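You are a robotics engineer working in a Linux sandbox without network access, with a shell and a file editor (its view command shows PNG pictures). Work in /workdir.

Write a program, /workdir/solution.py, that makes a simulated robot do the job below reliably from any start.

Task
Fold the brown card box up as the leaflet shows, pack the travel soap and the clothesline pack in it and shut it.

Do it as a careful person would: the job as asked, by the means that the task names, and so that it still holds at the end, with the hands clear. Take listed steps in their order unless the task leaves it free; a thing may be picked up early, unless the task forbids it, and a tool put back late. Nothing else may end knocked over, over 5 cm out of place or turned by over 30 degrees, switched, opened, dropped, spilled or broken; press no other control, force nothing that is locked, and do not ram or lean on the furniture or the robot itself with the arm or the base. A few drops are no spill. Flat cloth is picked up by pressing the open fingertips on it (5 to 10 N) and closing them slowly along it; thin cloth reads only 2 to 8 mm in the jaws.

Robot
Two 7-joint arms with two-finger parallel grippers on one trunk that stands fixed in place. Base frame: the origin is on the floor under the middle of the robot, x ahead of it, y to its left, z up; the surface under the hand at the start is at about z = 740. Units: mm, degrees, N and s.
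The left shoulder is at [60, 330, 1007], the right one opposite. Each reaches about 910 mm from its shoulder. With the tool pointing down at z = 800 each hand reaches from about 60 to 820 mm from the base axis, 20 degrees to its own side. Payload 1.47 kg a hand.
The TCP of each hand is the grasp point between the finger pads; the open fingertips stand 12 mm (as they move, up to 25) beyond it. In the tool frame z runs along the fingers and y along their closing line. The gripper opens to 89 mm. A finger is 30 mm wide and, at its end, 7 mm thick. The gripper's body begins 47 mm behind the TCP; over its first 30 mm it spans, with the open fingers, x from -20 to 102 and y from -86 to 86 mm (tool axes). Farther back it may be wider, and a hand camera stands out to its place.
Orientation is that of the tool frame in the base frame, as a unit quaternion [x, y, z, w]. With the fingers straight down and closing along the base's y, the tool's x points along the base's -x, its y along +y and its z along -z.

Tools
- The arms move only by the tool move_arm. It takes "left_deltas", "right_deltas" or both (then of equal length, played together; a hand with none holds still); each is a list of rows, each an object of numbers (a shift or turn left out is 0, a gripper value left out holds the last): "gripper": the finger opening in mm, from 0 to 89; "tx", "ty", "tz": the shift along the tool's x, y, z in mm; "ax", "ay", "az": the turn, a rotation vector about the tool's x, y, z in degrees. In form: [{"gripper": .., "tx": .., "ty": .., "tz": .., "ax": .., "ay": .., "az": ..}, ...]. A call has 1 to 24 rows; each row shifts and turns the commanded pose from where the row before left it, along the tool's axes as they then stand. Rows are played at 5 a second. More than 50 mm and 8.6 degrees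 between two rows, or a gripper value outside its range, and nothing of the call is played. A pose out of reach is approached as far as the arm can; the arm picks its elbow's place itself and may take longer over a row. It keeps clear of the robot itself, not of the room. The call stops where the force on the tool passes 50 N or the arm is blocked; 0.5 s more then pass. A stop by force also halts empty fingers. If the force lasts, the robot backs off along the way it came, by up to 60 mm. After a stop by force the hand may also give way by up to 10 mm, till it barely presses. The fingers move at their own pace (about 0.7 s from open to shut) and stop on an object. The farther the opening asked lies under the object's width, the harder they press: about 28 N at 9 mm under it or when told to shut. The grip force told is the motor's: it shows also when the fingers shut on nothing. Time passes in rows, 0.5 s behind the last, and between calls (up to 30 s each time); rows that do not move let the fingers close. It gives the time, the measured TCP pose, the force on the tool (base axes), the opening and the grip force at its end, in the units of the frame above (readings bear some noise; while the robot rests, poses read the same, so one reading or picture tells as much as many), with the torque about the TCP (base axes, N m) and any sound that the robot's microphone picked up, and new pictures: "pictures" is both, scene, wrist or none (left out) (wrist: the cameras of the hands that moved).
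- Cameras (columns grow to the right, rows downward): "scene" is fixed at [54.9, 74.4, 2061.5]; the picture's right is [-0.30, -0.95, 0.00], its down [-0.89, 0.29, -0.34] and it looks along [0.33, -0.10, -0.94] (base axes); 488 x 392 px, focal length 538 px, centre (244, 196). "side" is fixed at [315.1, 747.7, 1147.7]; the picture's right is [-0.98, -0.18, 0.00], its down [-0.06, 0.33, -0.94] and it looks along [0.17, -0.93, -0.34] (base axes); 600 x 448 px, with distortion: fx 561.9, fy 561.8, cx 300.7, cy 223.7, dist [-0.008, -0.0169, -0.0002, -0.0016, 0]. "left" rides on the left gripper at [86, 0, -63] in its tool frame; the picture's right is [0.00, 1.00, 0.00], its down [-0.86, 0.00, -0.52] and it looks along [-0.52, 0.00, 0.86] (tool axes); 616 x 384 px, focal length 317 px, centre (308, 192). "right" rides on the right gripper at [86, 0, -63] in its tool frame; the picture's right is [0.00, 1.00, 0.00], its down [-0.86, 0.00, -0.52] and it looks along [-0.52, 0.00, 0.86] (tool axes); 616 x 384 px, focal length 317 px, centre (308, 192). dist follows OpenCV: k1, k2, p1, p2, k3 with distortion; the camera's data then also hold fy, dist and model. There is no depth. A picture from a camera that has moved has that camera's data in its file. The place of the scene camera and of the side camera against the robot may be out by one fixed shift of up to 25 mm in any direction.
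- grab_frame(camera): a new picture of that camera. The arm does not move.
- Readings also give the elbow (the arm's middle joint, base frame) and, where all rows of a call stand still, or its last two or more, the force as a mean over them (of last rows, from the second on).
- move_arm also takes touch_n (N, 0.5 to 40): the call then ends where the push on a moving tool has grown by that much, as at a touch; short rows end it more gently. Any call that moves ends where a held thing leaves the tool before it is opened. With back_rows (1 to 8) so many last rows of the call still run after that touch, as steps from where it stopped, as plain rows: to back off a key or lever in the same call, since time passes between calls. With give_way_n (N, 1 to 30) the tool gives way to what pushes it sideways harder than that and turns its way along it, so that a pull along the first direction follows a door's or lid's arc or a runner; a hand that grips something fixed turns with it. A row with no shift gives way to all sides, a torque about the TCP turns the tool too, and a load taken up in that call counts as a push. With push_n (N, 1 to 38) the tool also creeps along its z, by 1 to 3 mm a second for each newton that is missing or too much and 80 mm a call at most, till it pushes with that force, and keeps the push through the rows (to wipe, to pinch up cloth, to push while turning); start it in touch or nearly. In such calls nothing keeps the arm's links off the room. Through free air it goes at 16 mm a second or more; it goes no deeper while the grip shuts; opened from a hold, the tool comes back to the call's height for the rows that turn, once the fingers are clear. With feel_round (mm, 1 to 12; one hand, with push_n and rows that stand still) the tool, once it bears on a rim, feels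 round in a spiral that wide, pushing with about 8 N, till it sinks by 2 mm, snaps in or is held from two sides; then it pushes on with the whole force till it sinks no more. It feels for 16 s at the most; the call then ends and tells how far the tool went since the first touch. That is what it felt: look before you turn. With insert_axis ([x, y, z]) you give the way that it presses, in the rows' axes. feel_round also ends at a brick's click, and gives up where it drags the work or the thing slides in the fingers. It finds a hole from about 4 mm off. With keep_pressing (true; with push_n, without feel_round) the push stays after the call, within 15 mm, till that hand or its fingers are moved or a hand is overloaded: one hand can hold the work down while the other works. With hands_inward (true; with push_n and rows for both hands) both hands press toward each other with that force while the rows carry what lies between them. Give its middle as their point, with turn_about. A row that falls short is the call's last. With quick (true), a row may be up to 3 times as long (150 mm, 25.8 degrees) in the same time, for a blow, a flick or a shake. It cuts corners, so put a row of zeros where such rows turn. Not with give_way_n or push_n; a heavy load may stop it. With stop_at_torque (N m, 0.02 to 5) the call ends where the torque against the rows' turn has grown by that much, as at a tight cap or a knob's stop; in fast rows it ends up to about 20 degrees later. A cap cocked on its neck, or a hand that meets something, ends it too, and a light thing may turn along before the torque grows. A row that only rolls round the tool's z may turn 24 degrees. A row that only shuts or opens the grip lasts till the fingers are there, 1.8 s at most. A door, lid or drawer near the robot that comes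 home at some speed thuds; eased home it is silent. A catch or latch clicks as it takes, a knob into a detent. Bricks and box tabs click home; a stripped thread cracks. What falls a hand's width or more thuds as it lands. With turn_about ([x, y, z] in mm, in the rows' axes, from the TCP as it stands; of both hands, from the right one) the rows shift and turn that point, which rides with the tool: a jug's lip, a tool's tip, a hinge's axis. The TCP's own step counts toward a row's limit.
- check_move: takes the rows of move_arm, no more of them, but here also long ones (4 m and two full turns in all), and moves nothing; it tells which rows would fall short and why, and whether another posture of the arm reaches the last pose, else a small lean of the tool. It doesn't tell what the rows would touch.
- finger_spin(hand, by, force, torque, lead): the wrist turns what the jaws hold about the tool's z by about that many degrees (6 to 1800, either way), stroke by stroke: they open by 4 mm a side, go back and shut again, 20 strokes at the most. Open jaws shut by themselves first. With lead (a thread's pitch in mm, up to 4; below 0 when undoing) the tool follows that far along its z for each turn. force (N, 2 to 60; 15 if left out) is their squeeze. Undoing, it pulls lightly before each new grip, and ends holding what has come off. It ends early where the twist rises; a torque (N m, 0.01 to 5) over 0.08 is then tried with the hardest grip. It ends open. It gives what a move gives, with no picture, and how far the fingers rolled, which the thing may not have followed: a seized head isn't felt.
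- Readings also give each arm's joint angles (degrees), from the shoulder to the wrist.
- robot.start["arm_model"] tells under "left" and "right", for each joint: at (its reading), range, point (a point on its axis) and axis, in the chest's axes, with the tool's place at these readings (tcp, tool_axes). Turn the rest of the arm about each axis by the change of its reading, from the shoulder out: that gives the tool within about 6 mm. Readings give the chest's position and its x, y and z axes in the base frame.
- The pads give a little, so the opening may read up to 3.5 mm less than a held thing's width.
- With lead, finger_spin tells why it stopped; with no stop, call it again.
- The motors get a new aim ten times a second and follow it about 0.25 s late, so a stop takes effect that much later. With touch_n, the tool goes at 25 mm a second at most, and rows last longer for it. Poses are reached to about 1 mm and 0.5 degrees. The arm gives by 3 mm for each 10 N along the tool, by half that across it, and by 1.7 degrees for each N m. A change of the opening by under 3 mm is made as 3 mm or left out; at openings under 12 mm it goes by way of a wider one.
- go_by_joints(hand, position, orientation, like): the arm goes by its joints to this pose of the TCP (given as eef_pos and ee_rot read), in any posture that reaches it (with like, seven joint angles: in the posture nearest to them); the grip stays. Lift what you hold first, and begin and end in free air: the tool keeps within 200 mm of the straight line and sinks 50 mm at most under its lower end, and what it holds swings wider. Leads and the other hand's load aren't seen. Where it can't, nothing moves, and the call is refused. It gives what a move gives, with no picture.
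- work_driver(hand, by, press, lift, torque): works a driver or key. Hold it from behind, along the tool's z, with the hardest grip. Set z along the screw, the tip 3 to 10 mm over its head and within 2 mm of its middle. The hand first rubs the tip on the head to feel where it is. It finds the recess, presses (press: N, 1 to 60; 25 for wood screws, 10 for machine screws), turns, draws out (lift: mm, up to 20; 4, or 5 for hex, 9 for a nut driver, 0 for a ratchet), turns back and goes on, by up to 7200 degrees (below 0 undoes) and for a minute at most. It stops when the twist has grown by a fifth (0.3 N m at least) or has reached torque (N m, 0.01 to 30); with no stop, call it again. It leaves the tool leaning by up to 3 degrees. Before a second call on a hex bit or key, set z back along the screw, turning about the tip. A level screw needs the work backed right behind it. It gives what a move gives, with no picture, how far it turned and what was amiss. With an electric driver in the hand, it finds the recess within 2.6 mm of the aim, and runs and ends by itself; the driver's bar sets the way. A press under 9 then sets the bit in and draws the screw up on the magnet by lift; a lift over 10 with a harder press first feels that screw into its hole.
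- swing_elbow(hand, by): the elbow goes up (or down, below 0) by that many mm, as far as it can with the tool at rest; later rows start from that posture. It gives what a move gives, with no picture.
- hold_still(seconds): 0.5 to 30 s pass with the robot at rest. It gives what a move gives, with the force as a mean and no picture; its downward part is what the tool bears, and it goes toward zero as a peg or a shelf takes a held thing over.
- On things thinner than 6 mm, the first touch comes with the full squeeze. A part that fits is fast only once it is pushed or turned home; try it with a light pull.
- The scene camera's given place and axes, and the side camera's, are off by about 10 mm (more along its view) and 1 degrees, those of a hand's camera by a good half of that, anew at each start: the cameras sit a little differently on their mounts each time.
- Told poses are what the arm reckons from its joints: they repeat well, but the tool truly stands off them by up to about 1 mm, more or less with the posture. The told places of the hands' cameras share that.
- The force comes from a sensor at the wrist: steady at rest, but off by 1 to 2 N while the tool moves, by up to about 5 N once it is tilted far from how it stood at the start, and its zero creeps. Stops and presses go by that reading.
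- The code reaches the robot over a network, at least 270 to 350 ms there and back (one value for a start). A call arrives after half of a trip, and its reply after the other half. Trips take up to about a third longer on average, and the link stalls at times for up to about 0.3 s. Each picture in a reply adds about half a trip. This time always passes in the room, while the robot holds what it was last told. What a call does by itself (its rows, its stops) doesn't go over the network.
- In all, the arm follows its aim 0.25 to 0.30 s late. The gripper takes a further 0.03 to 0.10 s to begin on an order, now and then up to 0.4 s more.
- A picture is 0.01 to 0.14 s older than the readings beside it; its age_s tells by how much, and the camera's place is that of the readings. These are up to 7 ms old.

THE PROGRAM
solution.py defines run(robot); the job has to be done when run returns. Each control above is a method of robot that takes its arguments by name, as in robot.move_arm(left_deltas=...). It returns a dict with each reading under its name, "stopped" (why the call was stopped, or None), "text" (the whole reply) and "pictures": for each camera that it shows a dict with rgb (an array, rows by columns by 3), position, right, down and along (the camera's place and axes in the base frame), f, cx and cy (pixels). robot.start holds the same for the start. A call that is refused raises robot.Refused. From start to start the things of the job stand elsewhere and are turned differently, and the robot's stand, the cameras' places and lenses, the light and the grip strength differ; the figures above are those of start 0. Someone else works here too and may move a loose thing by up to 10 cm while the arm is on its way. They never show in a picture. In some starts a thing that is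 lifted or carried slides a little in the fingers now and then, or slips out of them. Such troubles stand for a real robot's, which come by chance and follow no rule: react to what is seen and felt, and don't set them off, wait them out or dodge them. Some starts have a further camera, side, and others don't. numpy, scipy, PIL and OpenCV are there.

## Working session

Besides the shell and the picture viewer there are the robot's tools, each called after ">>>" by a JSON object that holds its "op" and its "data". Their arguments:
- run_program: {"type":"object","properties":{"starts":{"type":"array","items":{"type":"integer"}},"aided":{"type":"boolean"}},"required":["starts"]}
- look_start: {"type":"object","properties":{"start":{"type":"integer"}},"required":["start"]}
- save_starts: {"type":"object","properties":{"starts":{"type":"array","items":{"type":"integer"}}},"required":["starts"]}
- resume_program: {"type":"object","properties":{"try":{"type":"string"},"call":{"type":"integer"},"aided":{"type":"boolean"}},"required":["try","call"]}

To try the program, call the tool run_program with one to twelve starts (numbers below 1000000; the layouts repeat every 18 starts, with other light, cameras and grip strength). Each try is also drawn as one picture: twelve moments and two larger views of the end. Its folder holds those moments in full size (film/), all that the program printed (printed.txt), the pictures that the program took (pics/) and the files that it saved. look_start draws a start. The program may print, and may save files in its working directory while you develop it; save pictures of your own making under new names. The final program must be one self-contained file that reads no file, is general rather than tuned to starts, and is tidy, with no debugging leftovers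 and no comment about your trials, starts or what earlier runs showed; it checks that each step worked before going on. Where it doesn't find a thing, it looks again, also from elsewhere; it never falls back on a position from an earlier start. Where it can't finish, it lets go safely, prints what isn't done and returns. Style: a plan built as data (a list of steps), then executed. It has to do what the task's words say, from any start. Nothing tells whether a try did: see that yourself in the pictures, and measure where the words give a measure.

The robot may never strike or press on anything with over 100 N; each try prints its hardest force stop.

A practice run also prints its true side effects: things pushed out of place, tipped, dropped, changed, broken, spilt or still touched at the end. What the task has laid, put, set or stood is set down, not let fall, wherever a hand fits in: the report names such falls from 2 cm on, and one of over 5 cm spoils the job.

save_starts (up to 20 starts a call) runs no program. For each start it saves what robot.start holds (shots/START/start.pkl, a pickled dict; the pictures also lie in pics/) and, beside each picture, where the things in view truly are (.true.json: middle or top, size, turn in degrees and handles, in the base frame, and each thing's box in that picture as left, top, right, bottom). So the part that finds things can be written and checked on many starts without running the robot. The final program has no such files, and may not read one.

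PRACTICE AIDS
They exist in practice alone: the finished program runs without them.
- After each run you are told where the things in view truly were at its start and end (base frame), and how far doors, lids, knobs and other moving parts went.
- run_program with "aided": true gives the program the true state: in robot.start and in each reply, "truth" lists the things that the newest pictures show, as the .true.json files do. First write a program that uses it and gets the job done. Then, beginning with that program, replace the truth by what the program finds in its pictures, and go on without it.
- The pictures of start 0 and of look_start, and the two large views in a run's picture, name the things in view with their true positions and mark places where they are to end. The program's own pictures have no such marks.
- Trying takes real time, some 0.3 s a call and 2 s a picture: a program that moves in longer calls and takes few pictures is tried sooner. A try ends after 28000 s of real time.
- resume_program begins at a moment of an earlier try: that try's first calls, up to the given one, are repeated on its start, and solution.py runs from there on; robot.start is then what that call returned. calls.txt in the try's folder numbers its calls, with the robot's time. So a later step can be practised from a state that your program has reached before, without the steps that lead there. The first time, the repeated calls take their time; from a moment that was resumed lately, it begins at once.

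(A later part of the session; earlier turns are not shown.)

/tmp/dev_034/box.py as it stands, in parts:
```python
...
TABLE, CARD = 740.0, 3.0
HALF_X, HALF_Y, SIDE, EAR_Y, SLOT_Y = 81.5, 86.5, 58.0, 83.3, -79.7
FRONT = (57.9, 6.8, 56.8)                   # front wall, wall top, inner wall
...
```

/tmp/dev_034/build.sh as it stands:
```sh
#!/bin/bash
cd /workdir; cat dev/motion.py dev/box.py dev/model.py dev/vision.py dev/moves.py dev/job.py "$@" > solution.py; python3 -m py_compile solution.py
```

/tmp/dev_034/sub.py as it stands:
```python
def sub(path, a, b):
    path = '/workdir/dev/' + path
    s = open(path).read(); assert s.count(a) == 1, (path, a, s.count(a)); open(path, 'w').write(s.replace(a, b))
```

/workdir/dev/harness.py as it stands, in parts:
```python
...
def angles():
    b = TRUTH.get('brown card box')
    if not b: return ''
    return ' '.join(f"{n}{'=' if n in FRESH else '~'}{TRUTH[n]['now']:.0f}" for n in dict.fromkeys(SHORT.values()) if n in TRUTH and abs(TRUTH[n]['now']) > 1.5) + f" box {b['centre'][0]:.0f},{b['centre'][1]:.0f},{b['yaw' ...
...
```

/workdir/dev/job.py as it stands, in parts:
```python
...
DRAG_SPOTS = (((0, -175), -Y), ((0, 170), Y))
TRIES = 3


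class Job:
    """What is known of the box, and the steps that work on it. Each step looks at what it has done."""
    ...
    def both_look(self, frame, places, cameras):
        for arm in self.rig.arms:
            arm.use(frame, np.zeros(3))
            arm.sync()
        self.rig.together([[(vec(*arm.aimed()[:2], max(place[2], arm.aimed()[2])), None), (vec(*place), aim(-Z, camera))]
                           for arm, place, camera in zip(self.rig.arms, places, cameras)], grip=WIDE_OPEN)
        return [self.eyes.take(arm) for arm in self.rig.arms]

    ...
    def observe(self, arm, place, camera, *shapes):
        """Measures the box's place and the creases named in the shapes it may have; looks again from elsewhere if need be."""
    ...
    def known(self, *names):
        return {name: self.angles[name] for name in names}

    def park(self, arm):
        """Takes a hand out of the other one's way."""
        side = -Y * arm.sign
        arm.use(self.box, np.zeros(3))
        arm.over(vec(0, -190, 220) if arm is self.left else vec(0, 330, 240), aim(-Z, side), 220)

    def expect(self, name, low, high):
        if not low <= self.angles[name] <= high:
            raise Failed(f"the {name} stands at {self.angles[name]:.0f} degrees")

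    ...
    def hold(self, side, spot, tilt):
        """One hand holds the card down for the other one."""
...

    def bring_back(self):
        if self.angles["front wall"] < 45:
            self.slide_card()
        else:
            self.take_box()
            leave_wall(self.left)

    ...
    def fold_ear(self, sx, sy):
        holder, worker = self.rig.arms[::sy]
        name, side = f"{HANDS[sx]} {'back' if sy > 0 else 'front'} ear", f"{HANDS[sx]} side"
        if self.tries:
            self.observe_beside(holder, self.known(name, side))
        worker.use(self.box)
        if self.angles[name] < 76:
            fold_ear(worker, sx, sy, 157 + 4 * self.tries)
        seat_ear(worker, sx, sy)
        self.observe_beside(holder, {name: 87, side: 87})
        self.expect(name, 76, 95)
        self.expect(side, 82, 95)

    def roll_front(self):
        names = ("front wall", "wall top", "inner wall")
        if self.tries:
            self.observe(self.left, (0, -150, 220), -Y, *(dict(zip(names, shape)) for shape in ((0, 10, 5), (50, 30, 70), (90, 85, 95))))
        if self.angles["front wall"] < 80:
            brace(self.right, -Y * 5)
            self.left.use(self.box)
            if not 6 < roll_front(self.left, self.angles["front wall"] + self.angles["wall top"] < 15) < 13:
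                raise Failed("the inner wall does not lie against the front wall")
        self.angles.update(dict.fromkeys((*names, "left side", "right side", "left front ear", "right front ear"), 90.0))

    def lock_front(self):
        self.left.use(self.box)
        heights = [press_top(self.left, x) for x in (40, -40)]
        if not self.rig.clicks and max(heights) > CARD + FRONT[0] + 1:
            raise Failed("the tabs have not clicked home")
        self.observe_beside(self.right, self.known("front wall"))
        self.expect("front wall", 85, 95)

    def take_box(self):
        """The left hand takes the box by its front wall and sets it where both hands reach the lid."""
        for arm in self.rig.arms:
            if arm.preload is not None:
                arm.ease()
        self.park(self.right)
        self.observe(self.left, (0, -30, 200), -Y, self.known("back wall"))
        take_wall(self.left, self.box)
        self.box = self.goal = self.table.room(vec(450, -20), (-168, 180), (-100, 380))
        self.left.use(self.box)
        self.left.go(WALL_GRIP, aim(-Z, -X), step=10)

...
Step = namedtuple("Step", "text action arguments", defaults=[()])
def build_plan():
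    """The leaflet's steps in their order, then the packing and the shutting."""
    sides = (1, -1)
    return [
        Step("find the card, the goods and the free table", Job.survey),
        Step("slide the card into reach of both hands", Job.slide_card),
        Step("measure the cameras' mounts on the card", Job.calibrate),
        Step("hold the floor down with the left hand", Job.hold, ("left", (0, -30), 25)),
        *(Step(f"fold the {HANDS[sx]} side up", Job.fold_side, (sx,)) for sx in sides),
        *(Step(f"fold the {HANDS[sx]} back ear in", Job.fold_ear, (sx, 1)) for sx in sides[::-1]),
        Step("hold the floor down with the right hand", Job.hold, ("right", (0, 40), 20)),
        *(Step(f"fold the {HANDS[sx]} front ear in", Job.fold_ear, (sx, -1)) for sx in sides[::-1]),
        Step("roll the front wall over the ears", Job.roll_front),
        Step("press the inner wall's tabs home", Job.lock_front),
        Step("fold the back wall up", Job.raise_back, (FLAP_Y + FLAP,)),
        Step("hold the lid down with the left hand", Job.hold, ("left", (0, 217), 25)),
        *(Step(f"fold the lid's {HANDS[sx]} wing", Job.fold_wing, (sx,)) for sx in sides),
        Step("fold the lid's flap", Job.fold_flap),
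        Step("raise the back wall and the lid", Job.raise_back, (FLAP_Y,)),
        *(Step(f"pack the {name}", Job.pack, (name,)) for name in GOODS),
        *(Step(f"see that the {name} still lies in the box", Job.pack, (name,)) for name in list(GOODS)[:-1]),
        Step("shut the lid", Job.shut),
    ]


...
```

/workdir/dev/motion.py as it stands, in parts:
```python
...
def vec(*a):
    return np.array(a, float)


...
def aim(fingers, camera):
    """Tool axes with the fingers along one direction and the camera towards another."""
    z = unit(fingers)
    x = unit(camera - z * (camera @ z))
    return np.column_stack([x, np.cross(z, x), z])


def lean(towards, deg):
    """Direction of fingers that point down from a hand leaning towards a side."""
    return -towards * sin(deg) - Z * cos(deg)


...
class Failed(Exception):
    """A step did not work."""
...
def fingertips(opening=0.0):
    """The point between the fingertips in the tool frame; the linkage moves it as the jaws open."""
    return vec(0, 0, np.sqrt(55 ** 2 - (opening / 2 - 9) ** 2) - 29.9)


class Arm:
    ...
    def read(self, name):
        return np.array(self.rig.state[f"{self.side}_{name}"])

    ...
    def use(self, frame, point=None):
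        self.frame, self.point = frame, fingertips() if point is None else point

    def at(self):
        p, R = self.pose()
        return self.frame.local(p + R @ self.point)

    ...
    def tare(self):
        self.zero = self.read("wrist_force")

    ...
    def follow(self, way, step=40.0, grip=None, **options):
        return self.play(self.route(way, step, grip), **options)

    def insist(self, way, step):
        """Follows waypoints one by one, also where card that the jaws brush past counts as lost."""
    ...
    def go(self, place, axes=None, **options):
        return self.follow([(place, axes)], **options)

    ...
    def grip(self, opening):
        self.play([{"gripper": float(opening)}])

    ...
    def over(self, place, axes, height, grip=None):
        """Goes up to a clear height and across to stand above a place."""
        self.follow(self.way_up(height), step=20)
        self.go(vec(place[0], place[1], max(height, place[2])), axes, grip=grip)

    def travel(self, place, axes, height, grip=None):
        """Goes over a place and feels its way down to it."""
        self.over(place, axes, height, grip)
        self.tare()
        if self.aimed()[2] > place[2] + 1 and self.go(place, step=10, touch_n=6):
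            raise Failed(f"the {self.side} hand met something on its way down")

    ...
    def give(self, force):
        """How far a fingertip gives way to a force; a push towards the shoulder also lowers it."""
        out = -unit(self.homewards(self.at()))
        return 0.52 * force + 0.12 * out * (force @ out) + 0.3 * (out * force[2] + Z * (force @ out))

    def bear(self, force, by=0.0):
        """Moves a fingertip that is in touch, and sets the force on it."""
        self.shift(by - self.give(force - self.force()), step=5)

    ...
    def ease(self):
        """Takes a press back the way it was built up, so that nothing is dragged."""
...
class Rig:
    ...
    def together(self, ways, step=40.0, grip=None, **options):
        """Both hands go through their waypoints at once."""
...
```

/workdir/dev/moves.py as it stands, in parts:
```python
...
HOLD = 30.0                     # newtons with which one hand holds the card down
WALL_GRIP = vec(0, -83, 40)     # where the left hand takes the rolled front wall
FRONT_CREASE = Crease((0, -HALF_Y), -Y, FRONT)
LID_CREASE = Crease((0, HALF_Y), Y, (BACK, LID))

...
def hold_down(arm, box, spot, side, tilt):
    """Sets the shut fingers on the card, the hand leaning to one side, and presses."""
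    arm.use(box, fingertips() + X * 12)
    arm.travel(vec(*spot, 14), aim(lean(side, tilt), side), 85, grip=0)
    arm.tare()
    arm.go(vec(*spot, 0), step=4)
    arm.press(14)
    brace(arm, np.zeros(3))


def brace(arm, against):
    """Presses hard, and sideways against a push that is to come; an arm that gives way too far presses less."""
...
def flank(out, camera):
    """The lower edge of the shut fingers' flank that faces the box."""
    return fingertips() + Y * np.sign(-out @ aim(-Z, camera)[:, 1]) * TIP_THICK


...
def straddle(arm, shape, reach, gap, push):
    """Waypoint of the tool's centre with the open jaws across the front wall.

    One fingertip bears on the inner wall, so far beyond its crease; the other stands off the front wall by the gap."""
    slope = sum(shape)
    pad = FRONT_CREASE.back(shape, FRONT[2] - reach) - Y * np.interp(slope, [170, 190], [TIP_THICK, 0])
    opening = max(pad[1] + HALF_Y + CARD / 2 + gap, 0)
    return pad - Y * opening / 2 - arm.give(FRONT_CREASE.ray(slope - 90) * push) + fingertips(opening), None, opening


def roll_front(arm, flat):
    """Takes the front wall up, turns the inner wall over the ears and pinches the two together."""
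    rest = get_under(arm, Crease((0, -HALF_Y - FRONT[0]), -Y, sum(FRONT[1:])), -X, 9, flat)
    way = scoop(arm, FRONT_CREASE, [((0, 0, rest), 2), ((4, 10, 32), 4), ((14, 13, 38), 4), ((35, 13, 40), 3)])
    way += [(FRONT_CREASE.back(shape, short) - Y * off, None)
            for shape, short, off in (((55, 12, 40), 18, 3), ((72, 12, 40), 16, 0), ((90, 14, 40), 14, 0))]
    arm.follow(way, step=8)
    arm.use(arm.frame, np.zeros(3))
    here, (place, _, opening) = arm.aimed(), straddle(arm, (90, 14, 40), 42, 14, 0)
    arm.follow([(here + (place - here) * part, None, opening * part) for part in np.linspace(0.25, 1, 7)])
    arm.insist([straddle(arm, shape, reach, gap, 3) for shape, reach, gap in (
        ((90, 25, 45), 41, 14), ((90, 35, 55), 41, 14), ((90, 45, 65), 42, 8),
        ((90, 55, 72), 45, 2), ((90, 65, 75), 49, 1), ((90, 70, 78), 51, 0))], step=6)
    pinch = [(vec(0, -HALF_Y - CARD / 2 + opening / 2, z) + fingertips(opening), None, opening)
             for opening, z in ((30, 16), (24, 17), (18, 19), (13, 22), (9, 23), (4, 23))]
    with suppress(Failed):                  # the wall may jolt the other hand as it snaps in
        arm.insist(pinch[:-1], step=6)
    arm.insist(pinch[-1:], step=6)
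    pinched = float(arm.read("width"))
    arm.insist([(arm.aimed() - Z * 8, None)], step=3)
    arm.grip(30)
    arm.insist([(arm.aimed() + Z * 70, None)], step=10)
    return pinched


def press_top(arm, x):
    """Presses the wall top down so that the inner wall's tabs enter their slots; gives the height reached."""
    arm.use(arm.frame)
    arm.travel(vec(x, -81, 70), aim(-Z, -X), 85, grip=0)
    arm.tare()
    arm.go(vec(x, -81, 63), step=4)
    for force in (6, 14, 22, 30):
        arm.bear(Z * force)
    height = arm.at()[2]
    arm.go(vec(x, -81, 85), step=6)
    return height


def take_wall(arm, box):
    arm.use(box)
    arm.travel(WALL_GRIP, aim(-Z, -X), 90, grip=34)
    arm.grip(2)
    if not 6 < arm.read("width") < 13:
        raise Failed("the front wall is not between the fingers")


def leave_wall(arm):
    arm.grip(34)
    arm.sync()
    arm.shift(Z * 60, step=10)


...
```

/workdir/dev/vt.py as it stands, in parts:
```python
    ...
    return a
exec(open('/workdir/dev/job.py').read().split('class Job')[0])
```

```bash
cd /workdir && for r in 035_start46 034_start33; do echo == $r; grep -v "stops so far" runs/$r/trace.txt | awk '/## fold the left back ear/,/## roll the front/' | grep -v -e grab -e "fit\[" | sed 's/q4=[0-9]* q7=-\?[0-9]*//; s/box .*//; s/H\[[^]]*\]//; s/w0.0//' | cut -c1-170 | awk '/hold \[/{n=9} /^# ##/{print; next} n>0{print; n--}' | sed -n '1,11p;22,45p'; done
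```

```text
== 035_start46
# ## fold the left back ear in | call 96 t 237 | R=87 L=87 rb=-14 lb=-12 rf=-14 lf=-12 
101 hold ['seconds']   R=87 L=83 rb=-14 lb=147 rf=-14 lf=-12 
102 move  r [-51.3 119.3   9.4] d[-1.4  0.2  0.6] F[ 0.6  0.7 -0.3]     R=87 L=83 rb=-14 lb=86 rf=-14 lf=-12 
103 move  r [-50.4 119.8  80.8] d[-0.9 -0.5 -0.8] F[ 0.2  0.6 -0.5]     R=87 L=83 rb=-14 lb=86 rf=-14 lf=-12 
104 move  r [-52.2  85.6  80.2] d[ 0.2 -0.3 -0.2] F[ 0.8  0.4 -0.7]     R=87 L=83 rb=-14 lb=86 rf=-14 lf=-12 
105 move  r [-47.8  86.   58.9] d[-0.2 -0.7 -0.9] F[4.4 0.7 9.9]     R=87 L=88 rb=-14 lb=85 rf=-14 lf=-12 
106 move  r [-52.   85.8  80.4] d[ 0.  -0.5 -0.4] F[-0.2  0.2  0.2]     R=87 L=87 rb=-14 lb=85 rf=-14 lf=-12 
107 move  r [-51.2  85.9 199.8] d[-0.9 -0.1  0.2] F[-0.1  0.2  0.4]     R=87 L=87 rb=-14 lb=85 rf=-14 lf=-12 
108 move  r [  1.   71.2 199.1] d[-1.   0.2  0.9] F[-0.4  0.1  0.6] w88.9    R=87 L=87 rb=-14 lb=85 rf=-14 lf=-12 
# ## fold the right back ear in | call 109 t 272 | R=87 L=87 rb=-14 lb=85 rf=-14 lf=-12 
110 move  r [132.7 120.4  90.5] d[ 1.3  0.9 -0.5] F[-0.5 -0.   0.5]     R=87 L=87 rb=-14 lb=85 rf=-14 lf=-12 
# ## fold the left front ear in | call 136 t 334 | R=88 L=87 rb=86 lb=85 rf=-13 lf=-12 
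141 hold ['seconds']   R=88 L=83 rb=86 lb=85 rf=-13 lf=146 
142 move  l [ -52.7 -120.3    9.5] d[0.  0.9 0.5] F[0.7 0.2 0.1]     R=88 L=83 rb=86 lb=85 rf=-13 lf=85 
143 move  l [ -52.1 -120.5   80.7] d[-0.5  0.2 -0.7] F[ 0.7  0.2 -0.1]     R=88 L=83 rb=86 lb=85 rf=-13 lf=85 
144 move  l [-51.  -84.8  79.3] d[-1.  -0.5  0.7] F[ 0.2 -0.2  0.4]     R=88 L=83 rb=86 lb=85 rf=-13 lf=85 
145 move  l [-46.4 -84.9  59.7] d[-1.6 -0.4 -1.7] F[ 0.8 -0.3  3.3]     R=88 L=87 rb=86 lb=85 rf=-13 lf=85 
146 move  l [-44.2 -85.6  56.5] d[-1.7 -1.5 -2.8] F[ 1.9 -0.3  4.5]     R=88 L=92 rb=86 lb=85 rf=-13 lf=83 
147 move  l [-43.9 -85.7  56.3] d[ 0.5 -3.1 -6.4] F[0.9 0.6 9.7]     R=88 L=92 rb=86 lb=85 rf=-13 lf=83 
148 move  l [-51.  -85.8  80.2] d[-1.   0.5 -0.2] F[-0.4 -0.  -0.3]     R=88 L=87 rb=86 lb=85 rf=-13 lf=81 
149 move  l [-50.6 -85.6 200.6] d[-0.2 -0.2 -0.6] F[0.2 0.1 0.2]     R=88 L=87 rb=86 lb=85 rf=-13 lf=81 
# ## fold the right front ear in | call 151 t 371 | R=88 L=87 rb=86 lb=85 rf=-13 lf=81 
156 hold ['seconds']   R=84 L=87 rb=86 lb=85 rf=147 lf=81 
157 move  l [  52.7 -120.2   10.5] d[-0.1  0.8 -0.5] F[ 0.1 -0.2 -0.3]     R=84 L=87 rb=86 lb=85 rf=86 lf=81 
158 move  l [  51.8 -119.7   80.7] d[ 0.9 -0.5 -0.7] F[ 0.2 -0.3  0. ]     R=84 L=87 rb=86 lb=85 rf=86 lf=81 
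159 move  l [ 51.2 -85.6  80.7] d[ 0.8  0.3 -0.7] F[-0.5 -1.   0.5]     R=84 L=87 rb=86 lb=85 rf=86 lf=81 
160 move  l [ 46.6 -84.7  59.9] d[ 1.4 -0.6 -1.9] F[-0.8  0.4  1.9]     R=87 L=87 rb=86 lb=85 rf=86 lf=81 
161 move  l [ 46.3 -86.1  57.5] d[ 2.9 -1.1 -4. ] F[-3.   0.2  5.4]     R=90 L=87 rb=86 lb=85 rf=84 lf=81 
162 move  l [ 44.8 -87.3  56.1] d[ 3.7 -1.  -5. ] F[-3.4  0.1  6.6]     R=92 L=87 rb=86 lb=85 rf=82 lf=81 
163 move  l [ 52.1 -85.1  80.2] d[-0.1 -0.2 -0.2] F[ 0.2  0.3 -0.2]     R=88 L=87 rb=86 lb=85 rf=81 lf=81 
164 move  l [ 51.3 -84.6 200.5] d[ 0.8 -0.5 -0.5] F[ 0.3  0.2 -0.3]     R=88 L=87 rb=86 lb=85 rf=81 lf=81 
# ## roll the front wall over the ears | call 166 t 409 | R=88 L=87 rb=86 lb=85 rf=81 lf=81 
== 034_start33
# ## fold the left back ear in | call 87 t 219 | R=87 L=87 rb=-11 lb=-12 rf=-12 lf=-12 
92 hold ['seconds'] R=87 L=84 rb=-11 lb=147 rf=-11 lf=-12 
93 move  r [-53.6 119.2   9.9] d[1.  0.2 0.1] F[-0.  -0.5  0.1]   R=87 L=84 rb=-11 lb=86 rf=-11 lf=-12 
94 move  r [-53.1 119.2  80.9] d[-0.5  0.  -0.9] F[ 0.3 -0.  -0.3]   R=87 L=84 rb=-11 lb=86 rf=-11 lf=-12 
95 move  r [-51.4  85.1  79.6] d[-0.6  0.2  0.4] F[ 0.1 -0.   0.1]   R=87 L=84 rb=-11 lb=86 rf=-11 lf=-12 
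96 move  r [-51.7  84.9  80.1] d[-0.3  0.4 -0.1] F[-0.  -0.1  0.4]   R=87 L=87 rb=-11 lb=85 rf=-11 lf=-12 
97 move  r [-51.4  85.3 199.9] d[-0.3 -0.5  0.1] F[-0.1 -0.1  0.4]   R=87 L=87 rb=-11 lb=85 rf=-11 lf=-12 
98 move  r [  1.   71.9 199.4] d[-1.  -1.   0.6] F[0.4 0.1 0.3] w88.8  R=87 L=87 rb=-11 lb=85 rf=-11 lf=-12 
# ## fold the right back ear in | call 99 t 253 | R=87 L=87 rb=-11 lb=85 rf=-11 lf=-12 
100 move  r [132.7 121.1  90.6] d[ 1.3  0.2 -0.6] F[ 0.3 -0.1  0.2]   R=87 L=87 rb=-11 lb=85 rf=-11 lf=-12 
101 move ['touch_n'] r [133.1 121.4  20.4] d[ 0.9 -0.1 -0.4] F[-0.2 -0.2  0.1]   R=87 L=87 rb=-11 lb=85 rf=-11 lf=-12 
# ## fold the left front ear in | call 124 t 313 | R=87 L=87 rb=84 lb=85 rf=-11 lf=-12 
129 hold ['seconds'] R=87 L=81 rb=84 lb=85 rf=-11 lf=152 
130 move  l [ -53.7 -119.2    9.1] d[ 1.  -0.3  0.9] F[ 0.1 -0.1 -0.3]   R=87 L=81 rb=84 lb=85 rf=-11 lf=89 
131 move  l [ -53.9 -119.3   80.5] d[ 0.3  0.1 -0.5] F[-0.1 -0.2 -0.3]   R=87 L=81 rb=84 lb=85 rf=-11 lf=89 
132 move  l [-53.1 -86.   80.8] d[ 1.1  0.7 -0.8] F[-0.8 -0.4 -0.1]   R=87 L=81 rb=84 lb=85 rf=-11 lf=89 
133 move  l [-52.1 -85.2  79.4] d[ 0.1 -0.1  0.6] F[-0.3  0.2 -0.5]   R=87 L=88 rb=84 lb=85 rf=-11 lf=89 
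134 move  l [-52.9 -85.9 197.8] d[ 0.8  0.7 -0.4] F[-0.4  0.  -0.5]   R=87 L=88 rb=84 lb=85 rf=-11 lf=89 
135 move  l [ 16.3 -86.8 196.9] d[ 1.2 -0.1  0.5] F[-0.1 -0.2  0. ] w88.8  R=87 L=88 rb=84 lb=85 rf=-11 lf=89 
# ## fold the right front ear in | call 136 t 348 | R=87 L=88 rb=84 lb=85 rf=-11 lf=89 
137 move  l [ 134.3 -120.8   91.1] d[-0.3 -0.5 -1.1] F[-0.1 -0.2 -0.1]   R=87 L=88 rb=84 lb=85 rf=-11 lf=89 
138 move ['touch_n'] l [ 133.3 -120.8   19.8] d[ 0.7 -0.5  0.2] F[ 0.1  0.1 -0.1]   R=87 L=88 rb=84 lb=85 rf=-11 lf=89 
141 hold ['seconds'] R=84 L=88 rb=84 lb=85 rf=147 lf=89 
142 move  l [  53.3 -119.2   10.8] d[-0.6 -0.3 -0.8] F[0.4 0.1 0.1]   R=84 L=88 rb=84 lb=85 rf=86 lf=89 
143 move  l [  53.  -119.5   79.7] d[0.3 0.3 0.3] F[ 0.   0.  -0.1]   R=84 L=88 rb=84 lb=85 rf=86 lf=89 
144 move  l [ 51.8 -85.5  79.4] d[0.2 0.2 0.6] F[-0.3  0.3 -0.1]   R=84 L=88 rb=84 lb=85 rf=86 lf=89 
145 move  l [ 52.3 -85.7  79.3] d[-0.3  0.4  0.7] F[-0.3  0.2 -0.5]   R=87 L=88 rb=84 lb=85 rf=85 lf=89 
146 move  l [ 51.6 -85.8 198. ] d[ 0.6 -0.  -0.5] F[-0.1  0.2 -0.4]   R=87 L=88 rb=84 lb=85 rf=85 lf=89 
147 move  l [ 16.3 -85.9 198.5] d[ 1.  -0.5 -1. ] F[-0.1  0.1  0. ] w88.8  R=87 L=88 rb=84 lb=85 rf=85 lf=89 
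# ## roll the front wall over the ears | call 148 t 382 | R=87 L=88 rb=84 lb=85 rf=85 lf=89 
```

```bash
cd /workdir && cat > /tmp/ed3.py <<'E'
exec(open('/workdir/dev/sub.py').read())
sub('moves.py','''    arm.tare()
    arm.go(vec(sx * 48, above[1], 58), step=5)
    for _ in range(2):
        if arm.force()[2] < 9 and arm.at()[2] > 56:
            arm.bear(Z * 11)
    arm.go(above, step=5)
''','''    arm.go(vec(sx * 48, above[1], 57), step=5)
    arm.go(above, step=5)
''')
sub('moves.py','''WALL_GRIP = vec(0, -83, 40)     # where the left hand takes the rolled front wall
''','''WALL_GRIP = vec(0, -83, 40)     # where the left hand takes the rolled front wall
PINCH = vec(-48, -83, 23)       # where it keeps that wall together while the right hand presses it home
''')
sub('moves.py','''    return pad - Y * opening / 2 - arm.give(''','''    return pad + X * PINCH[0] - Y * opening / 2 - arm.give(''')
sub('moves.py','''    """Takes the front wall up, turns the inner wall over the ears and pinches the two together."""''',
'''    """Takes the front wall up, turns the inner wall over the ears and ends with the two pinched together."""''')
s=open('/workdir/dev/moves.py').read()
a,b=s.index('    pinch = [(vec(0, -HALF_Y'),s.index('def leave_wall')
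s=s[:a]+'''    with suppress(Failed):                  # the wall may jolt the other hand as it snaps in
        arm.insist([(vec(PINCH[0], -HALF_Y - CARD / 2 + opening / 2, z) + fingertips(opening), None, opening)
                    for opening, z in ((30, 16), (24, 17), (18, 19), (13, 22))], step=6)
    arm.insist([(PINCH + fingertips(9), None, 9)], step=6)


def press_top(rig):
    """The right hand presses the wall top down till the inner wall's tabs click into their slots; gives the height reached."""
    arm, top, axes = rig.right, vec(58, -82, 70), aim(lean(X, 25), Y)
    arm.use(arm.frame, flank(-X, Y))
    arm.over(top + Y * 130, axes, 85, grip=0)
    arm.travel(top, axes, 85)
    arm.tare()
    arm.go(top - Z * 6, step=4)
    for force in (6, 12, 18, 24, 30, 34):
        if not rig.clicks:
            arm.bear(Z * force)
    height = arm.at()[2]
    arm.follow([(top + Z * 15, None), (top + vec(0, 130, 15), None)], step=12)
    return height


def take_wall(arm, box, place, squeeze):
    arm.use(box)
    arm.travel(place, aim(-Z, -X), 90, grip=34)
    arm.grip(squeeze)
    if not 6 < arm.read("width") < 13:
        raise Failed("the front wall is not between the fingers")


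'''+s[b:]
open('/workdir/dev/moves.py','w').write(s)
sub('job.py','fold_ear(worker, sx, sy, 157 + 4 * self.tries)','fold_ear(worker, sx, sy, 159 + 4 * self.tries)')
sub('job.py','''        take_wall(self.left, self.box)
''','''        take_wall(self.left, self.box, WALL_GRIP, 2)
''')
s=open('/workdir/dev/job.py').read()
a,b=s.index('    def roll_front(self):'),s.index('    def take_box(self):')
s=s[:a]+'''    def roll_front(self):
        """Rolls the front wall in with the left hand, which keeps it pinched while the right one presses its tabs home."""
        names = ("front wall", "wall top", "inner wall")
        if self.tries:
            self.observe(self.left, (0, -150, 220), -Y, *(dict(zip(names, shape)) for shape in ((0, 10, 5), (50, 30, 70), (90, 85, 95))))
        if self.angles["front wall"] > 80:
            take_wall(self.left, self.box, PINCH, 9)
        else:
            if self.right.preload is None:
                self.hold(*FRONT_HOLD)
            brace(self.right, -Y * 5)
            self.left.use(self.box)
            roll_front(self.left, self.angles["front wall"] + self.angles["wall top"] < 15)
        self.release()
        self.right.use(self.box)
        if press_top(self.rig) > CARD + FRONT[0] + 1 and not self.rig.clicks:
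            raise Failed("the tabs have not clicked home")
        leave_wall(self.left)
        self.angles.update(dict.fromkeys((*names, "left side", "right side", "left front ear", "right front ear"), 90.0))
        self.park(self.right)
        self.observe(self.left, (0, -150, 220), -Y, self.known("front wall"))
        self.expect("front wall", 85, 95)

'''+s[b:]
s=s.replace('''        for arm in self.rig.arms:
            if arm.preload is not None:
                arm.ease()
        self.park(''','''        self.release()
        self.park(''')
open('/workdir/dev/job.py','w').write(s)
sub('job.py','''    def bring_back(self):''','''    def release(self):
        for arm in self.rig.arms:
            if arm.preload is not None:
                arm.ease()

    def bring_back(self):''')
sub('job.py','''TRIES = 3
''','''FRONT_HOLD = ("right", (0, 40), 20)
TRIES = 3
''')
sub('job.py','''Job.hold, ("right", (0, 40), 20)),''','''Job.hold, FRONT_HOLD),''')
sub('job.py','''        Step("roll the front wall over the ears", Job.roll_front),
        Step("press the inner wall's tabs home", Job.lock_front),
''','''        Step("roll the front wall over the ears and press its tabs home", Job.roll_front),
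''')
E
python /tmp/ed3.py && grep -n "release()" dev/job.py && dev/build.sh dev/harness.py
```

```text
109:        self.release()
189:        self.release()
201:        self.release()
```

>>> {"op": "run_program", "data": {"starts": [46,40,19], "aided": true}}

```text
start 46: the program ran to its end; ended at 507 s after 205 calls; force stops 0; side effects: none; picture: runs/036_start46/film.png
truly, at the start (base frame, mm): brown card box middle [384.0, -176.0, 741.0], turned 159.0 degrees; travel soap middle [365.0, 140.0, 753.0], turned -90.0 degrees; brown card box inside top [384.0, -178.0, 743.0], turned 159.0 degrees; clothesline pack middle [455.0, 140.0, 753.0], turned -90.0 degrees; blue goods tray middle [410.0, 140.0, 746.0], turned -90.0 degrees; box leaflet middle [723.0, -192.0, 873.0], turned -97.0 degrees; brown card box inner wall middle [449.0, -8.0, 741.0], turned to -0.0 degrees (shut 90.0, open 0.0); brown card box right front ear middle [322.0, -31.0, 741.0], turned to -0.0 degrees (shut 90.0, open 0.0); brown card box wall top middle [438.0, -38.0, 741.0], turned to -0.0 degrees (shut 90.0, open 0.0); brown card box left back ear middle [447.0, -321.0, 741.0], turned to 0.0 degrees (shut 90.0, open 0.0); brown card box front wall middle [426.0, -68.0, 741.0], turned to -0.0 degrees (shut 90.0, open 0.0); brown card box left side middle [488.0, -216.0, 741.0], turned to -0.0 degrees (shut 90.0, open 0.0); brown card box left lid wing middle [395.0, -427.0, 741.0], turned to 0.0 degrees (shut 90.0, open 0.0); brown card box back wall middle [343.0, -284.0, 741.0], turned to -0.0 degrees (shut 90.0, open 0.0); brown card box right side middle [281.0, -137.0, 741.0], turned to -0.0 degrees (shut 90.0, open 0.0); brown card box left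 front ear middle [528.0, -111.0, 741.0], turned to -0.0 degrees (shut 90.0, open 0.0)
truly, at the end (base frame, mm): brown card box middle [433.0, -115.0, 741.0], turned 179.0 degrees; travel soap middle [365.0, 140.0, 753.0], turned -90.0 degrees; brown card box inside top [433.0, -116.0, 743.0], turned 179.0 degrees; clothesline pack middle [455.0, 140.0, 753.0], turned -90.0 degrees; brown card box wall top middle [434.0, -31.0, 800.0], turned to 80.3 degrees (shut 90.0, open 0.0); brown card box right front ear middle [382.0, -30.0, 771.0], turned to 89.6 degrees (shut 90.0, open 0.0); brown card box left front ear middle [487.0, -32.0, 771.0], turned to 89.6 degrees (shut 90.0, open 0.0); brown card box inner wall middle [434.0, -35.0, 772.0], turned to 98.9 degrees (shut 90.0, open 0.0); brown card box front wall middle [434.0, -28.0, 771.0], turned to 89.6 degrees (shut 90.0, open 0.0); brown card box right side middle [351.0, -113.0, 771.0], turned to 89.3 degrees (shut 90.0, open 0.0); brown card box left side middle [515.0, -116.0, 771.0], turned to 89.1 degrees (shut 90.0, open 0.0); brown card box right back ear middle [379.0, -200.0, 771.0], turned to 83.3 degrees (shut 90.0, open 0.0); brown card box left back ear middle [484.0, -200.0, 771.0], turned to 86.5 degrees (shut 90.0, open 0.0); blue goods tray middle [410.0, 140.0, 746.0], turned -90.0 degrees; brown card box back wall middle [431.0, -230.0, 745.0], turned to 7.7 degrees (shut 90.0, open 0.0); box leaflet middle [723.0, -192.0, 873.0], turned -97.0 degrees
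truly, parts that move: brown card box inner wall turns from 90 (shut) to 0 (open) degrees: -0 at the start, -0 to 109.7 on the way, 98.9 at the end; brown card box right front ear turns from 90 (shut) to 0 (open) degrees: -0 at the start, -26.6 to 150.7 on the way, 89.6 at the end; brown card box wall top turns from 90 (shut) to 0 (open) degrees: -0 at the start, -0.1 to 97.5 on the way, 80.3 at the end; brown card box left back ear turns from 90 (shut) to 0 (open) degrees: 0 at the start, -24.1 to 149.6 on the way, 86.5 at the end; brown card box front wall turns from 90 (shut) to 0 (open) degrees: -0 at the start, -0 to 90.5 on the way, 89.6 at the end; brown card box left side turns from 90 (shut) to 0 (open) degrees: -0 at the start, -0 to 145 on the way, 89.1 at the end; brown card box left lid wing turns from 90 (shut) to 0 (open) degrees: 0 at the start, 0 to 0.4 on the way, 0.4 at the end; brown card box back wall turns from 90 (shut) to 0 (open) degrees: -0 at the start, -0 to 33.5 on the way, 7.7 at the end
roll the front wall over the ears and press its tabs home: the right hand lost its hold
roll the front wall over the ears and press its tabs home: the left hand lost its hold
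roll the front wall over the ears and press its tabs home: the right arm fell short: out of reach
Not done: roll the front wall over the ears and press its tabs home; fold the back wall up; hold the lid down with the left hand; fold the lid's right wing; fold the lid's left wing; fold the lid's flap; raise the back wall and the lid; pack the travel soap; pack the clothesline pack; see that the travel soap still lies in the box; shut the lid

start 40: the program ran to its end; ended at 931 s after 411 calls; force stops 0; side effects: none; picture: runs/036_start40/film.png
truly, at the start (base frame, mm): brown card box middle [495.0, -295.0, 741.0], turned 165.0 degrees; travel soap middle [365.0, 40.0, 753.0], turned -90.0 degrees; brown card box inside top [495.0, -296.0, 743.0], turned 165.0 degrees; clothesline pack middle [455.0, 40.0, 753.0], turned -90.0 degrees; blue goods tray middle [410.0, 40.0, 746.0], turned -90.0 degrees; brown card box back wall middle [466.0, -407.0, 741.0], turned to -0.0 degrees (shut 90.0, open 0.0); brown card box right back ear middle [360.0, -376.0, 741.0], turned to 0.0 degrees (shut 90.0, open 0.0); brown card box right side middle [388.0, -267.0, 741.0], turned to -0.0 degrees (shut 90.0, open 0.0); brown card box left back ear middle [574.0, -432.0, 741.0], turned to 0.0 degrees (shut 90.0, open 0.0); brown card box inner wall middle [541.0, -120.0, 741.0], turned to -0.0 degrees (shut 90.0, open 0.0); brown card box lid middle [438.0, -514.0, 741.0], turned to 0.0 degrees (shut 90.0, open 0.0); brown card box left side middle [603.0, -323.0, 741.0], turned to -0.0 degrees (shut 90.0, open 0.0); brown card box right lid wing middle [341.0, -492.0, 741.0], turned to 0.0 degrees (shut 90.0, open 0.0); brown card box right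 front ear middle [417.0, -158.0, 741.0], turned to -0.0 degrees (shut 90.0, open 0.0); brown card box wall top middle [533.0, -151.0, 741.0], turned to -0.0 degrees (shut 90.0, open 0.0); brown card box front wall middle [525.0, -183.0, 741.0], turned to -0.0 degrees (shut 90.0, open 0.0)
truly, at the end (base frame, mm): brown card box middle [450.0, -127.0, 741.0], turned -180.0 degrees; travel soap middle [453.0, -167.0, 751.0], turned -179.0 degrees; brown card box inside top [450.0, -129.0, 743.0], turned -180.0 degrees; clothesline pack middle [451.0, -102.0, 751.0], turned -179.0 degrees; brown card box wall top middle [450.0, -44.0, 800.0], turned to 81.8 degrees (shut 90.0, open 0.0); brown card box front wall middle [450.0, -41.0, 771.0], turned to 89.6 degrees (shut 90.0, open 0.0); brown card box lid flap middle [450.0, -52.0, 776.0], turned to 87.8 degrees (shut 90.0, open 0.0); brown card box inner wall middle [450.0, -48.0, 772.0], turned to 97.4 degrees (shut 90.0, open 0.0); blue goods tray middle [410.0, 40.0, 746.0], turned -90.0 degrees; brown card box right front ear middle [397.0, -44.0, 771.0], turned to 89.6 degrees (shut 90.0, open 0.0); brown card box left front ear middle [502.0, -44.0, 771.0], turned to 89.6 degrees (shut 90.0, open 0.0); brown card box lid middle [450.0, -134.0, 800.0], turned to 92.0 degrees (shut 90.0, open 0.0); brown card box right lid wing middle [374.0, -132.0, 777.0], turned to 93.0 degrees (shut 90.0, open 0.0); brown card box left lid wing middle [526.0, -130.0, 777.0], turned to 93.5 degrees (shut 90.0, open 0.0); brown card box right side middle [369.0, -128.0, 771.0], turned to 89.5 degrees (shut 90.0, open 0.0); brown card box left side middle [532.0, -127.0, 771.0], turned to 89.3 degrees (shut 90.0, open 0.0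)
truly, parts that move: brown card box back wall turns from 90 (shut) to 0 (open) degrees: -0 at the start, -0.2 to 90.4 on the way, 87.8 at the end; brown card box right back ear turns from 90 (shut) to 0 (open) degrees: 0 at the start, -25.9 to 152.3 on the way, 89.5 at the end; brown card box right side turns from 90 (shut) to 0 (open) degrees: -0 at the start, -0 to 145.6 on the way, 89.5 at the end; brown card box left back ear turns from 90 (shut) to 0 (open) degrees: 0 at the start, -22.7 to 151 on the way, 89.4 at the end; brown card box inner wall turns from 90 (shut) to 0 (open) degrees: -0 at the start, -0 to 101.1 on the way, 97.4 at the end; brown card box lid turns from 90 (shut) to 0 (open) degrees: 0 at the start, -1.5 to 92 on the way, 92 at the end; brown card box left side turns from 90 (shut) to 0 (open) degrees: -0 at the start, -0 to 144.4 on the way, 89.3 at the end; brown card box right lid wing turns from 90 (shut) to 0 (open) degrees: 0 at the start, 0 to 157.8 on the way, 93 at the end
The box is folded, packed and shut.

start 19: the program ran to its end; ended at 921 s after 400 calls; force stops 0; side effects: none; picture: runs/036_start19/film.png
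truly, at the start (base frame, mm): brown card box middle [469.0, -163.0, 741.0], turned 172.0 degrees; travel soap middle [415.0, 140.0, 753.0], turned -90.0 degrees; brown card box inside top [468.0, -165.0, 743.0], turned 172.0 degrees; clothesline pack middle [505.0, 140.0, 753.0], turned -90.0 degrees; blue goods tray middle [460.0, 140.0, 746.0], turned -90.0 degrees; brown card box inner wall middle [493.0, 15.0, 741.0], turned to -0.0 degrees (shut 90.0, open 0.0); brown card box wall top middle [489.0, -16.0, 741.0], turned to -0.0 degrees (shut 90.0, open 0.0); brown card box right front ear middle [375.0, -36.0, 741.0], turned to -0.0 degrees (shut 90.0, open 0.0); brown card box front wall middle [484.0, -48.0, 741.0], turned to -0.0 degrees (shut 90.0, open 0.0); brown card box right back ear middle [344.0, -260.0, 741.0], turned to 0.0 degrees (shut 90.0, open 0.0); brown card box back wall middle [453.0, -278.0, 741.0], turned to -0.0 degrees (shut 90.0, open 0.0); brown card box right side middle [359.0, -148.0, 741.0], turned to -0.0 degrees (shut 90.0, open 0.0); brown card box right lid wing middle [338.0, -377.0, 741.0], turned to 0.0 degrees (shut 90.0, open 0.0); brown card box lid middle [438.0, -387.0, 741.0], turned to 0.0 degrees (shut 90.0, open 0.0); brown card box left front ear middle [594.0, -67.0, 741.0], turned to -0.0 degrees (shut 90.0, open 0.0); brown card box left back ear middle [563.0, -290.0, 741.0], turned to 0.0 degrees (shut 90.0, open 0.0)
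truly, at the end (base frame, mm): brown card box middle [450.0, -28.0, 741.0], turned 180.0 degrees; travel soap middle [450.0, -70.0, 751.0], turned -180.0 degrees; brown card box inside top [450.0, -29.0, 743.0], turned 180.0 degrees; clothesline pack middle [450.0, -4.0, 751.0], turned -180.0 degrees; brown card box wall top middle [450.0, 56.0, 800.0], turned to 77.6 degrees (shut 90.0, open 0.0); brown card box front wall middle [450.0, 59.0, 771.0], turned to 89.7 degrees (shut 90.0, open 0.0); brown card box inner wall middle [450.0, 52.0, 772.0], turned to 101.6 degrees (shut 90.0, open 0.0); brown card box lid flap middle [450.0, 48.0, 775.0], turned to 87.5 degrees (shut 90.0, open 0.0); blue goods tray middle [460.0, 140.0, 746.0], turned -90.0 degrees; brown card box left front ear middle [502.0, 56.0, 771.0], turned to 89.6 degrees (shut 90.0, open 0.0); brown card box right front ear middle [397.0, 56.0, 771.0], turned to 89.6 degrees (shut 90.0, open 0.0); brown card box lid middle [450.0, -35.0, 799.0], turned to 92.3 degrees (shut 90.0, open 0.0); brown card box left lid wing middle [525.0, -31.0, 777.0], turned to 93.6 degrees (shut 90.0, open 0.0); brown card box right lid wing middle [374.0, -31.0, 777.0], turned to 92.9 degrees (shut 90.0, open 0.0); brown card box left side middle [531.0, -28.0, 771.0], turned to 89.3 degrees (shut 90.0, open 0.0); brown card box right side middle [368.0, -28.0, 771.0], turned to 89.3 degrees (shut 90.0, open 0.0)
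truly, parts that move: brown card box inner wall turns from 90 (shut) to 0 (open) degrees: -0 at the start, -0 to 110.4 on the way, 101.6 at the end; brown card box wall top turns from 90 (shut) to 0 (open) degrees: -0 at the start, -0.1 to 97.6 on the way, 77.6 at the end; brown card box right front ear turns from 90 (shut) to 0 (open) degrees: -0 at the start, -25.8 to 149.1 on the way, 89.6 at the end; brown card box front wall turns from 90 (shut) to 0 (open) degrees: -0 at the start, -0 to 90.4 on the way, 89.7 at the end; brown card box right back ear turns from 90 (shut) to 0 (open) degrees: 0 at the start, -25.8 to 155.9 on the way, 89.4 at the end; brown card box back wall turns from 90 (shut) to 0 (open) degrees: -0 at the start, -0.7 to 90.4 on the way, 87.9 at the end; brown card box right side turns from 90 (shut) to 0 (open) degrees: -0 at the start, -0 to 145.6 on the way, 89.3 at the end; brown card box right lid wing turns from 90 (shut) to 0 (open) degrees: 0 at the start, 0 to 157.7 on the way, 92.9 at the end
The box is folded, packed and shut.
```

```bash
cd /workdir && cat > dev/tr.sh <<'E'
#!/bin/bash
# tr.sh RUN FROM TO : compact trace of calls FROM..TO
grep -v "stops so far" /workdir/runs/$1/trace.txt | awk -v a=$2 -v b=$3 '/^[0-9]+ /{n=$1} n>=a && n<=b' | sed -E "s/ +/ /g; s/\[ /[/g; s/ \]/]/g; s/\['push_n', 'keep_pressing', 'insert_axis'\]/press/; ${4:-s/zzzz//}" | cut -c1-${5:-220}
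E
chmod +x dev/tr.sh; grep -n "lost its hold\|click" runs/036_*/log.txt | cut -c1-160; dev/tr.sh 036_start46 178 205 's/rb=[0-9]* lb=[0-9]*//; s/rf=90 lf=90//'
```

```text
runs/036_start40/log.txt:27:   >> 191 heard: click, click
runs/036_start46/log.txt:29:roll the front wall over the ears and press its tabs home: the right hand lost its hold
runs/036_start46/log.txt:31:roll the front wall over the ears and press its tabs home: the left hand lost its hold
runs/036_start46/log.txt:35:   >> 196 heard: click, click
178 move l [-48.1 -66.9 62.1] d[0.7 -1.7 -3.] F[-0.2 0.6 4.1] w46.4 q4=93 q7=40 H[0.2 3.6 30.1] R=90 L=90   F=90 T=98 I=23 box 423,-180,178
179 move l [-48.7 -68.6 51.4] d[1.3 -1.5 -3.3] F[-0.7 0.4 4.2] w40.0 q4=94 q7=40 H[0.2 3.4 30.1] R=90 L=90   F=90 T=97 I=39 box 423,-180,178
180 move l [-48.7 -70.6 45.6] d[1.2 -1.1 -3.3] F[0. -0.6 4.] w35.6 q4=94 q7=40 H[-0.1 3.6 29.9] R=90 L=90   F=90 T=98 I=47 box 423,-180,178
181 move l [-49. -73.5 43.5] d[1. 0.5 -2.7] F[-1.3 0.3 -0.1] w29.3 q4=94 q7=40 H[0.3 3.4 30.5] R=90 L=90   F=90 T=97 I=56 box 423,-180,178
# >> 181 stopped in row 1 (left hand): the held thing left the tool; the commanded pose is now the measured one
182 move l [-49. -73.4 43.5] d[1. 0.4 -2.7] F[-0.1 -2.6 4.2] w29.7 q4=94 q7=40 H[-0.1 3.5 29.9] R=90 L=90   F=90 T=97 I=56 box 423,-180,178
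183 move l [-48.7 -77.5 42.7] d[0.7 1.5 -0.7] F[-0.6 -1.3 1.] w23.1 q4=95 q7=39 H[0.5 3.5 30.7] R=90 L=90   F=89 T=93 I=68 box 423,-180,178
184 move l [-46.8 -77.9 41.8] d[-1.2 -1.1 2.3] F[1.9 2.2 -3.5] w22.4 q4=96 q7=39 H[0.1 3.5 29.9] R=90 L=90   F=89 T=91 I=72 box 423,-180,178
185 move l [-46.6 -81.4 43.1] d[-1.4 -0.1 3.9] F[0.6 3. -6.7] w16.5 q4=96 q7=39 H[-0.1 2.7 30.] R=90 L=90   F=89 T=75 I=96 box 423,-180,179
186 move l [-47. -84.2 44.] d[-1. 1.2 3.9] F[2.2 -1.2 -7.5] w9.2 q4=96 q7=39 H[-0.2 2.4 30.] R=89 L=89   F=90 T=70 I=110 box 423,-179,178
187 move r [0.5 39.4 8.1] d[-8.6 -0.1 29.5] F[0.2 -0.5 0.8] w0.0 q4=148 q7=56 R=89 L=89   F=90 T=79 I=101 box 421,-181,178
# >> 187 stopped in row 4 (left hand): the held thing left the tool; the commanded pose is now the measured one
# roll the front wall over the ears and press its tabs home: the right hand lost its hold
188 move l [472.4 -96.6 89.6] d[2.1 -2.7 10.4] F[0. -3.3 -15.7] w19.6 q4=92 q7=42 H[0.3 -2.4 17.6] R=89 L=89   F=90 T=78 I=101 B=21 box 423,-160,179 tilt 21
189 move l [475.6 -99.4 154.9] d[-1. 0. -4.9] F[0.8 -0.2 -3.5] w14.3 q4=88 q7=41 H[-0.6 -2.1 7.4] R=89 L=89   F=90 T=79 I=100 B=34 D=3 rw=4 box 430,-134,178 tilt 36
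190 move l [-49.6 -81.5 215.7] d[0. -0.7 4.3] F[0.3 0.4 0.] w7.7 q4=84 q7=41 H[-0.2 -0.1 0.8] R=89 L=89  rf=90 lf~90 F=90 T=79 I=100 B=7 box 432,-115,178
# >> 190 stopped in row 3 (left hand): the held thing left the tool; the commanded pose is now the measured one
# roll the front wall over the ears and press its tabs home: the left hand lost its hold
191 move l [0.3 -150. 219.8] d[-0.3 -0. 0.2] F[-0.3 0.3 -0.8] w88.9 q4=107 q7=130 H[-0.1 -0.1 0.8] R=89 L=89  rf=90 lf~90 F=90 T=79 I=100 B=7 box 432,-115,178
192 grab ['camera'] H[-0.1 -0.1 0.8] R=89 L=89  rf=90 lf~90 F=90 T=79 I=100 B=7 box 432,-115,178
# fit[26] 434,-115,179.0 d[-2.3 -0. 1.] q=0.27 F=73.3/90 T=4.7/79 I=13.3/100 6.1s
# fit[26] 434,-115,178.9 d[-2.4 -0.5 0.9] q=0.26 F=90.4/90 T=91.7/79 I=63.2/100 5.0s
# fit[26] 434,-115,178.9 d[-2.4 -0.1 0.9] q=0.25 F=89.7/90 T=99.8/79 I=90.3/100 4.9s
193 move l [-48.2 -83.1 90.2] d[0.2 0.1 -0.2] F[0.3 0.3 -0.4] w34.1 q4=104 q7=35 H[0. -0.1 0.6] R=89 L=89   F=90 T=79 I=100 B=7 box 432,-115,178
194 move ['touch_n'] l [-47.7 -82.8 23.] d[-0.3 -0.2 -0.] F[-0.2 0.3 0.1] w34.1 q4=107 q7=34 H[0. -0.2 0.6] R=89 L=89   F=90 T=79 I=100 B=7 box 432,-115,178
195 move l [-47.6 -82.7 23.3] d[-0.4 -0.3 -0.3] F[-0.1 0.3 0.1] w9.7 q4=107 q7=34 H[0.1 -0.1 0.6] R=89 L=89   F=90 T=80 I=100 B=8 box 433,-115,179
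196 move r [-6.9 39.4 23.8] d[0. 0.2 -0.] F[0.1 -0.2 0.7] w0.0 q4=147 q7=61 R=89 L=89   F=90 T=80 I=100 B=8 box 433,-115,179
# >> 196 heard: click, click
197 move r [10.7 93.4 85.1] d[-0.1 0.3 -0.1] F[0.1 -0.5 0.7] w0.0 q4=149 q7=86 R=89 L=89   F=90 T=80 I=100 B=8 box 433,-115,179
198 move r [58.5 48. 84.7] d[-0.5 -0. 0.3] F[0.5 -0.2 1.1] w0.0 q4=166 q7=158 R=89 L=89   F=90 T=80 I=100 B=8 box 433,-115,179
199 move r [58.1 -82.2 85.3] d[-0.1 0.2 -0.3] F[0.1 -0.1 1.2] w0.0 q4=146 q7=176 R=89 L=89   F=90 T=80 I=100 B=8 box 433,-115,179
200 move ['touch_n'] r [58. -81.8 85.3] d[0. -0.2 -15.3] F[0. -0.1 0.] w0.0 q4=147 q7=176 R=89 L=89   F=90 T=80 I=100 B=8 box 433,-115,179
# >> 200 right hand out of reach, approached as far as the arm can: row 1 (row 1: joint 7 at its end (1 is at the shoulder); short by 8.0 mm and 0.0 degrees)
# roll the front wall over the ears and press its tabs home: the right arm fell short: out of reach
201 move l [483.8 -32.6 23.3] d[0. 0. 0.] F[0. -0.1 -0.2] w19.1 q4=107 q7=34 R=89 L=89   F=90 T=80 I=99 B=8 box 433,-115,179
202 move l [484.2 -32.2 99.9] d[-0.4 -0.4 0.1] F[-0.1 0.1 -0.2] w19.1 q4=104 q7=36 R=89 L=89   F=90 T=80 I=99 B=8 box 433,-115,179
203 move l [484.1 -32.4 149.6] d[-0.3 -0.2 0.4] F[-0.2 0.2 -0.5] w19.1 q4=100 q7=36 R=89 L=89   F=90 T=80 I=99 B=8 box 433,-115,179
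204 move r [384.4 -31.9 99.5] d[0.2 -0.2 0.5] F[0.1 0. -0.1] w0.0 q4=147 q7=173 R=89 L=89   F=90 T=80 I=99 B=8 box 433,-115,179
205 move r [384. -32. 150.3] d[0.6 -0.1 -0.3] F[0.2 -0.1 0.] w0.0 q4=145 q7=162 R=89 L=89   F=90 T=80 I=99 B=8 box 433,-115,179
# Not done: roll the front wall over the ears and press its tabs home; fold the back wall up; hold the lid down with the left hand; fold the lid's right wing; fold the lid's left wing; fold the lid's flap; raise the back
# ## end | call 205 real 741 | R=89 L=89   F=90 T=80 I=99 B=8 box 433,-115,179
```

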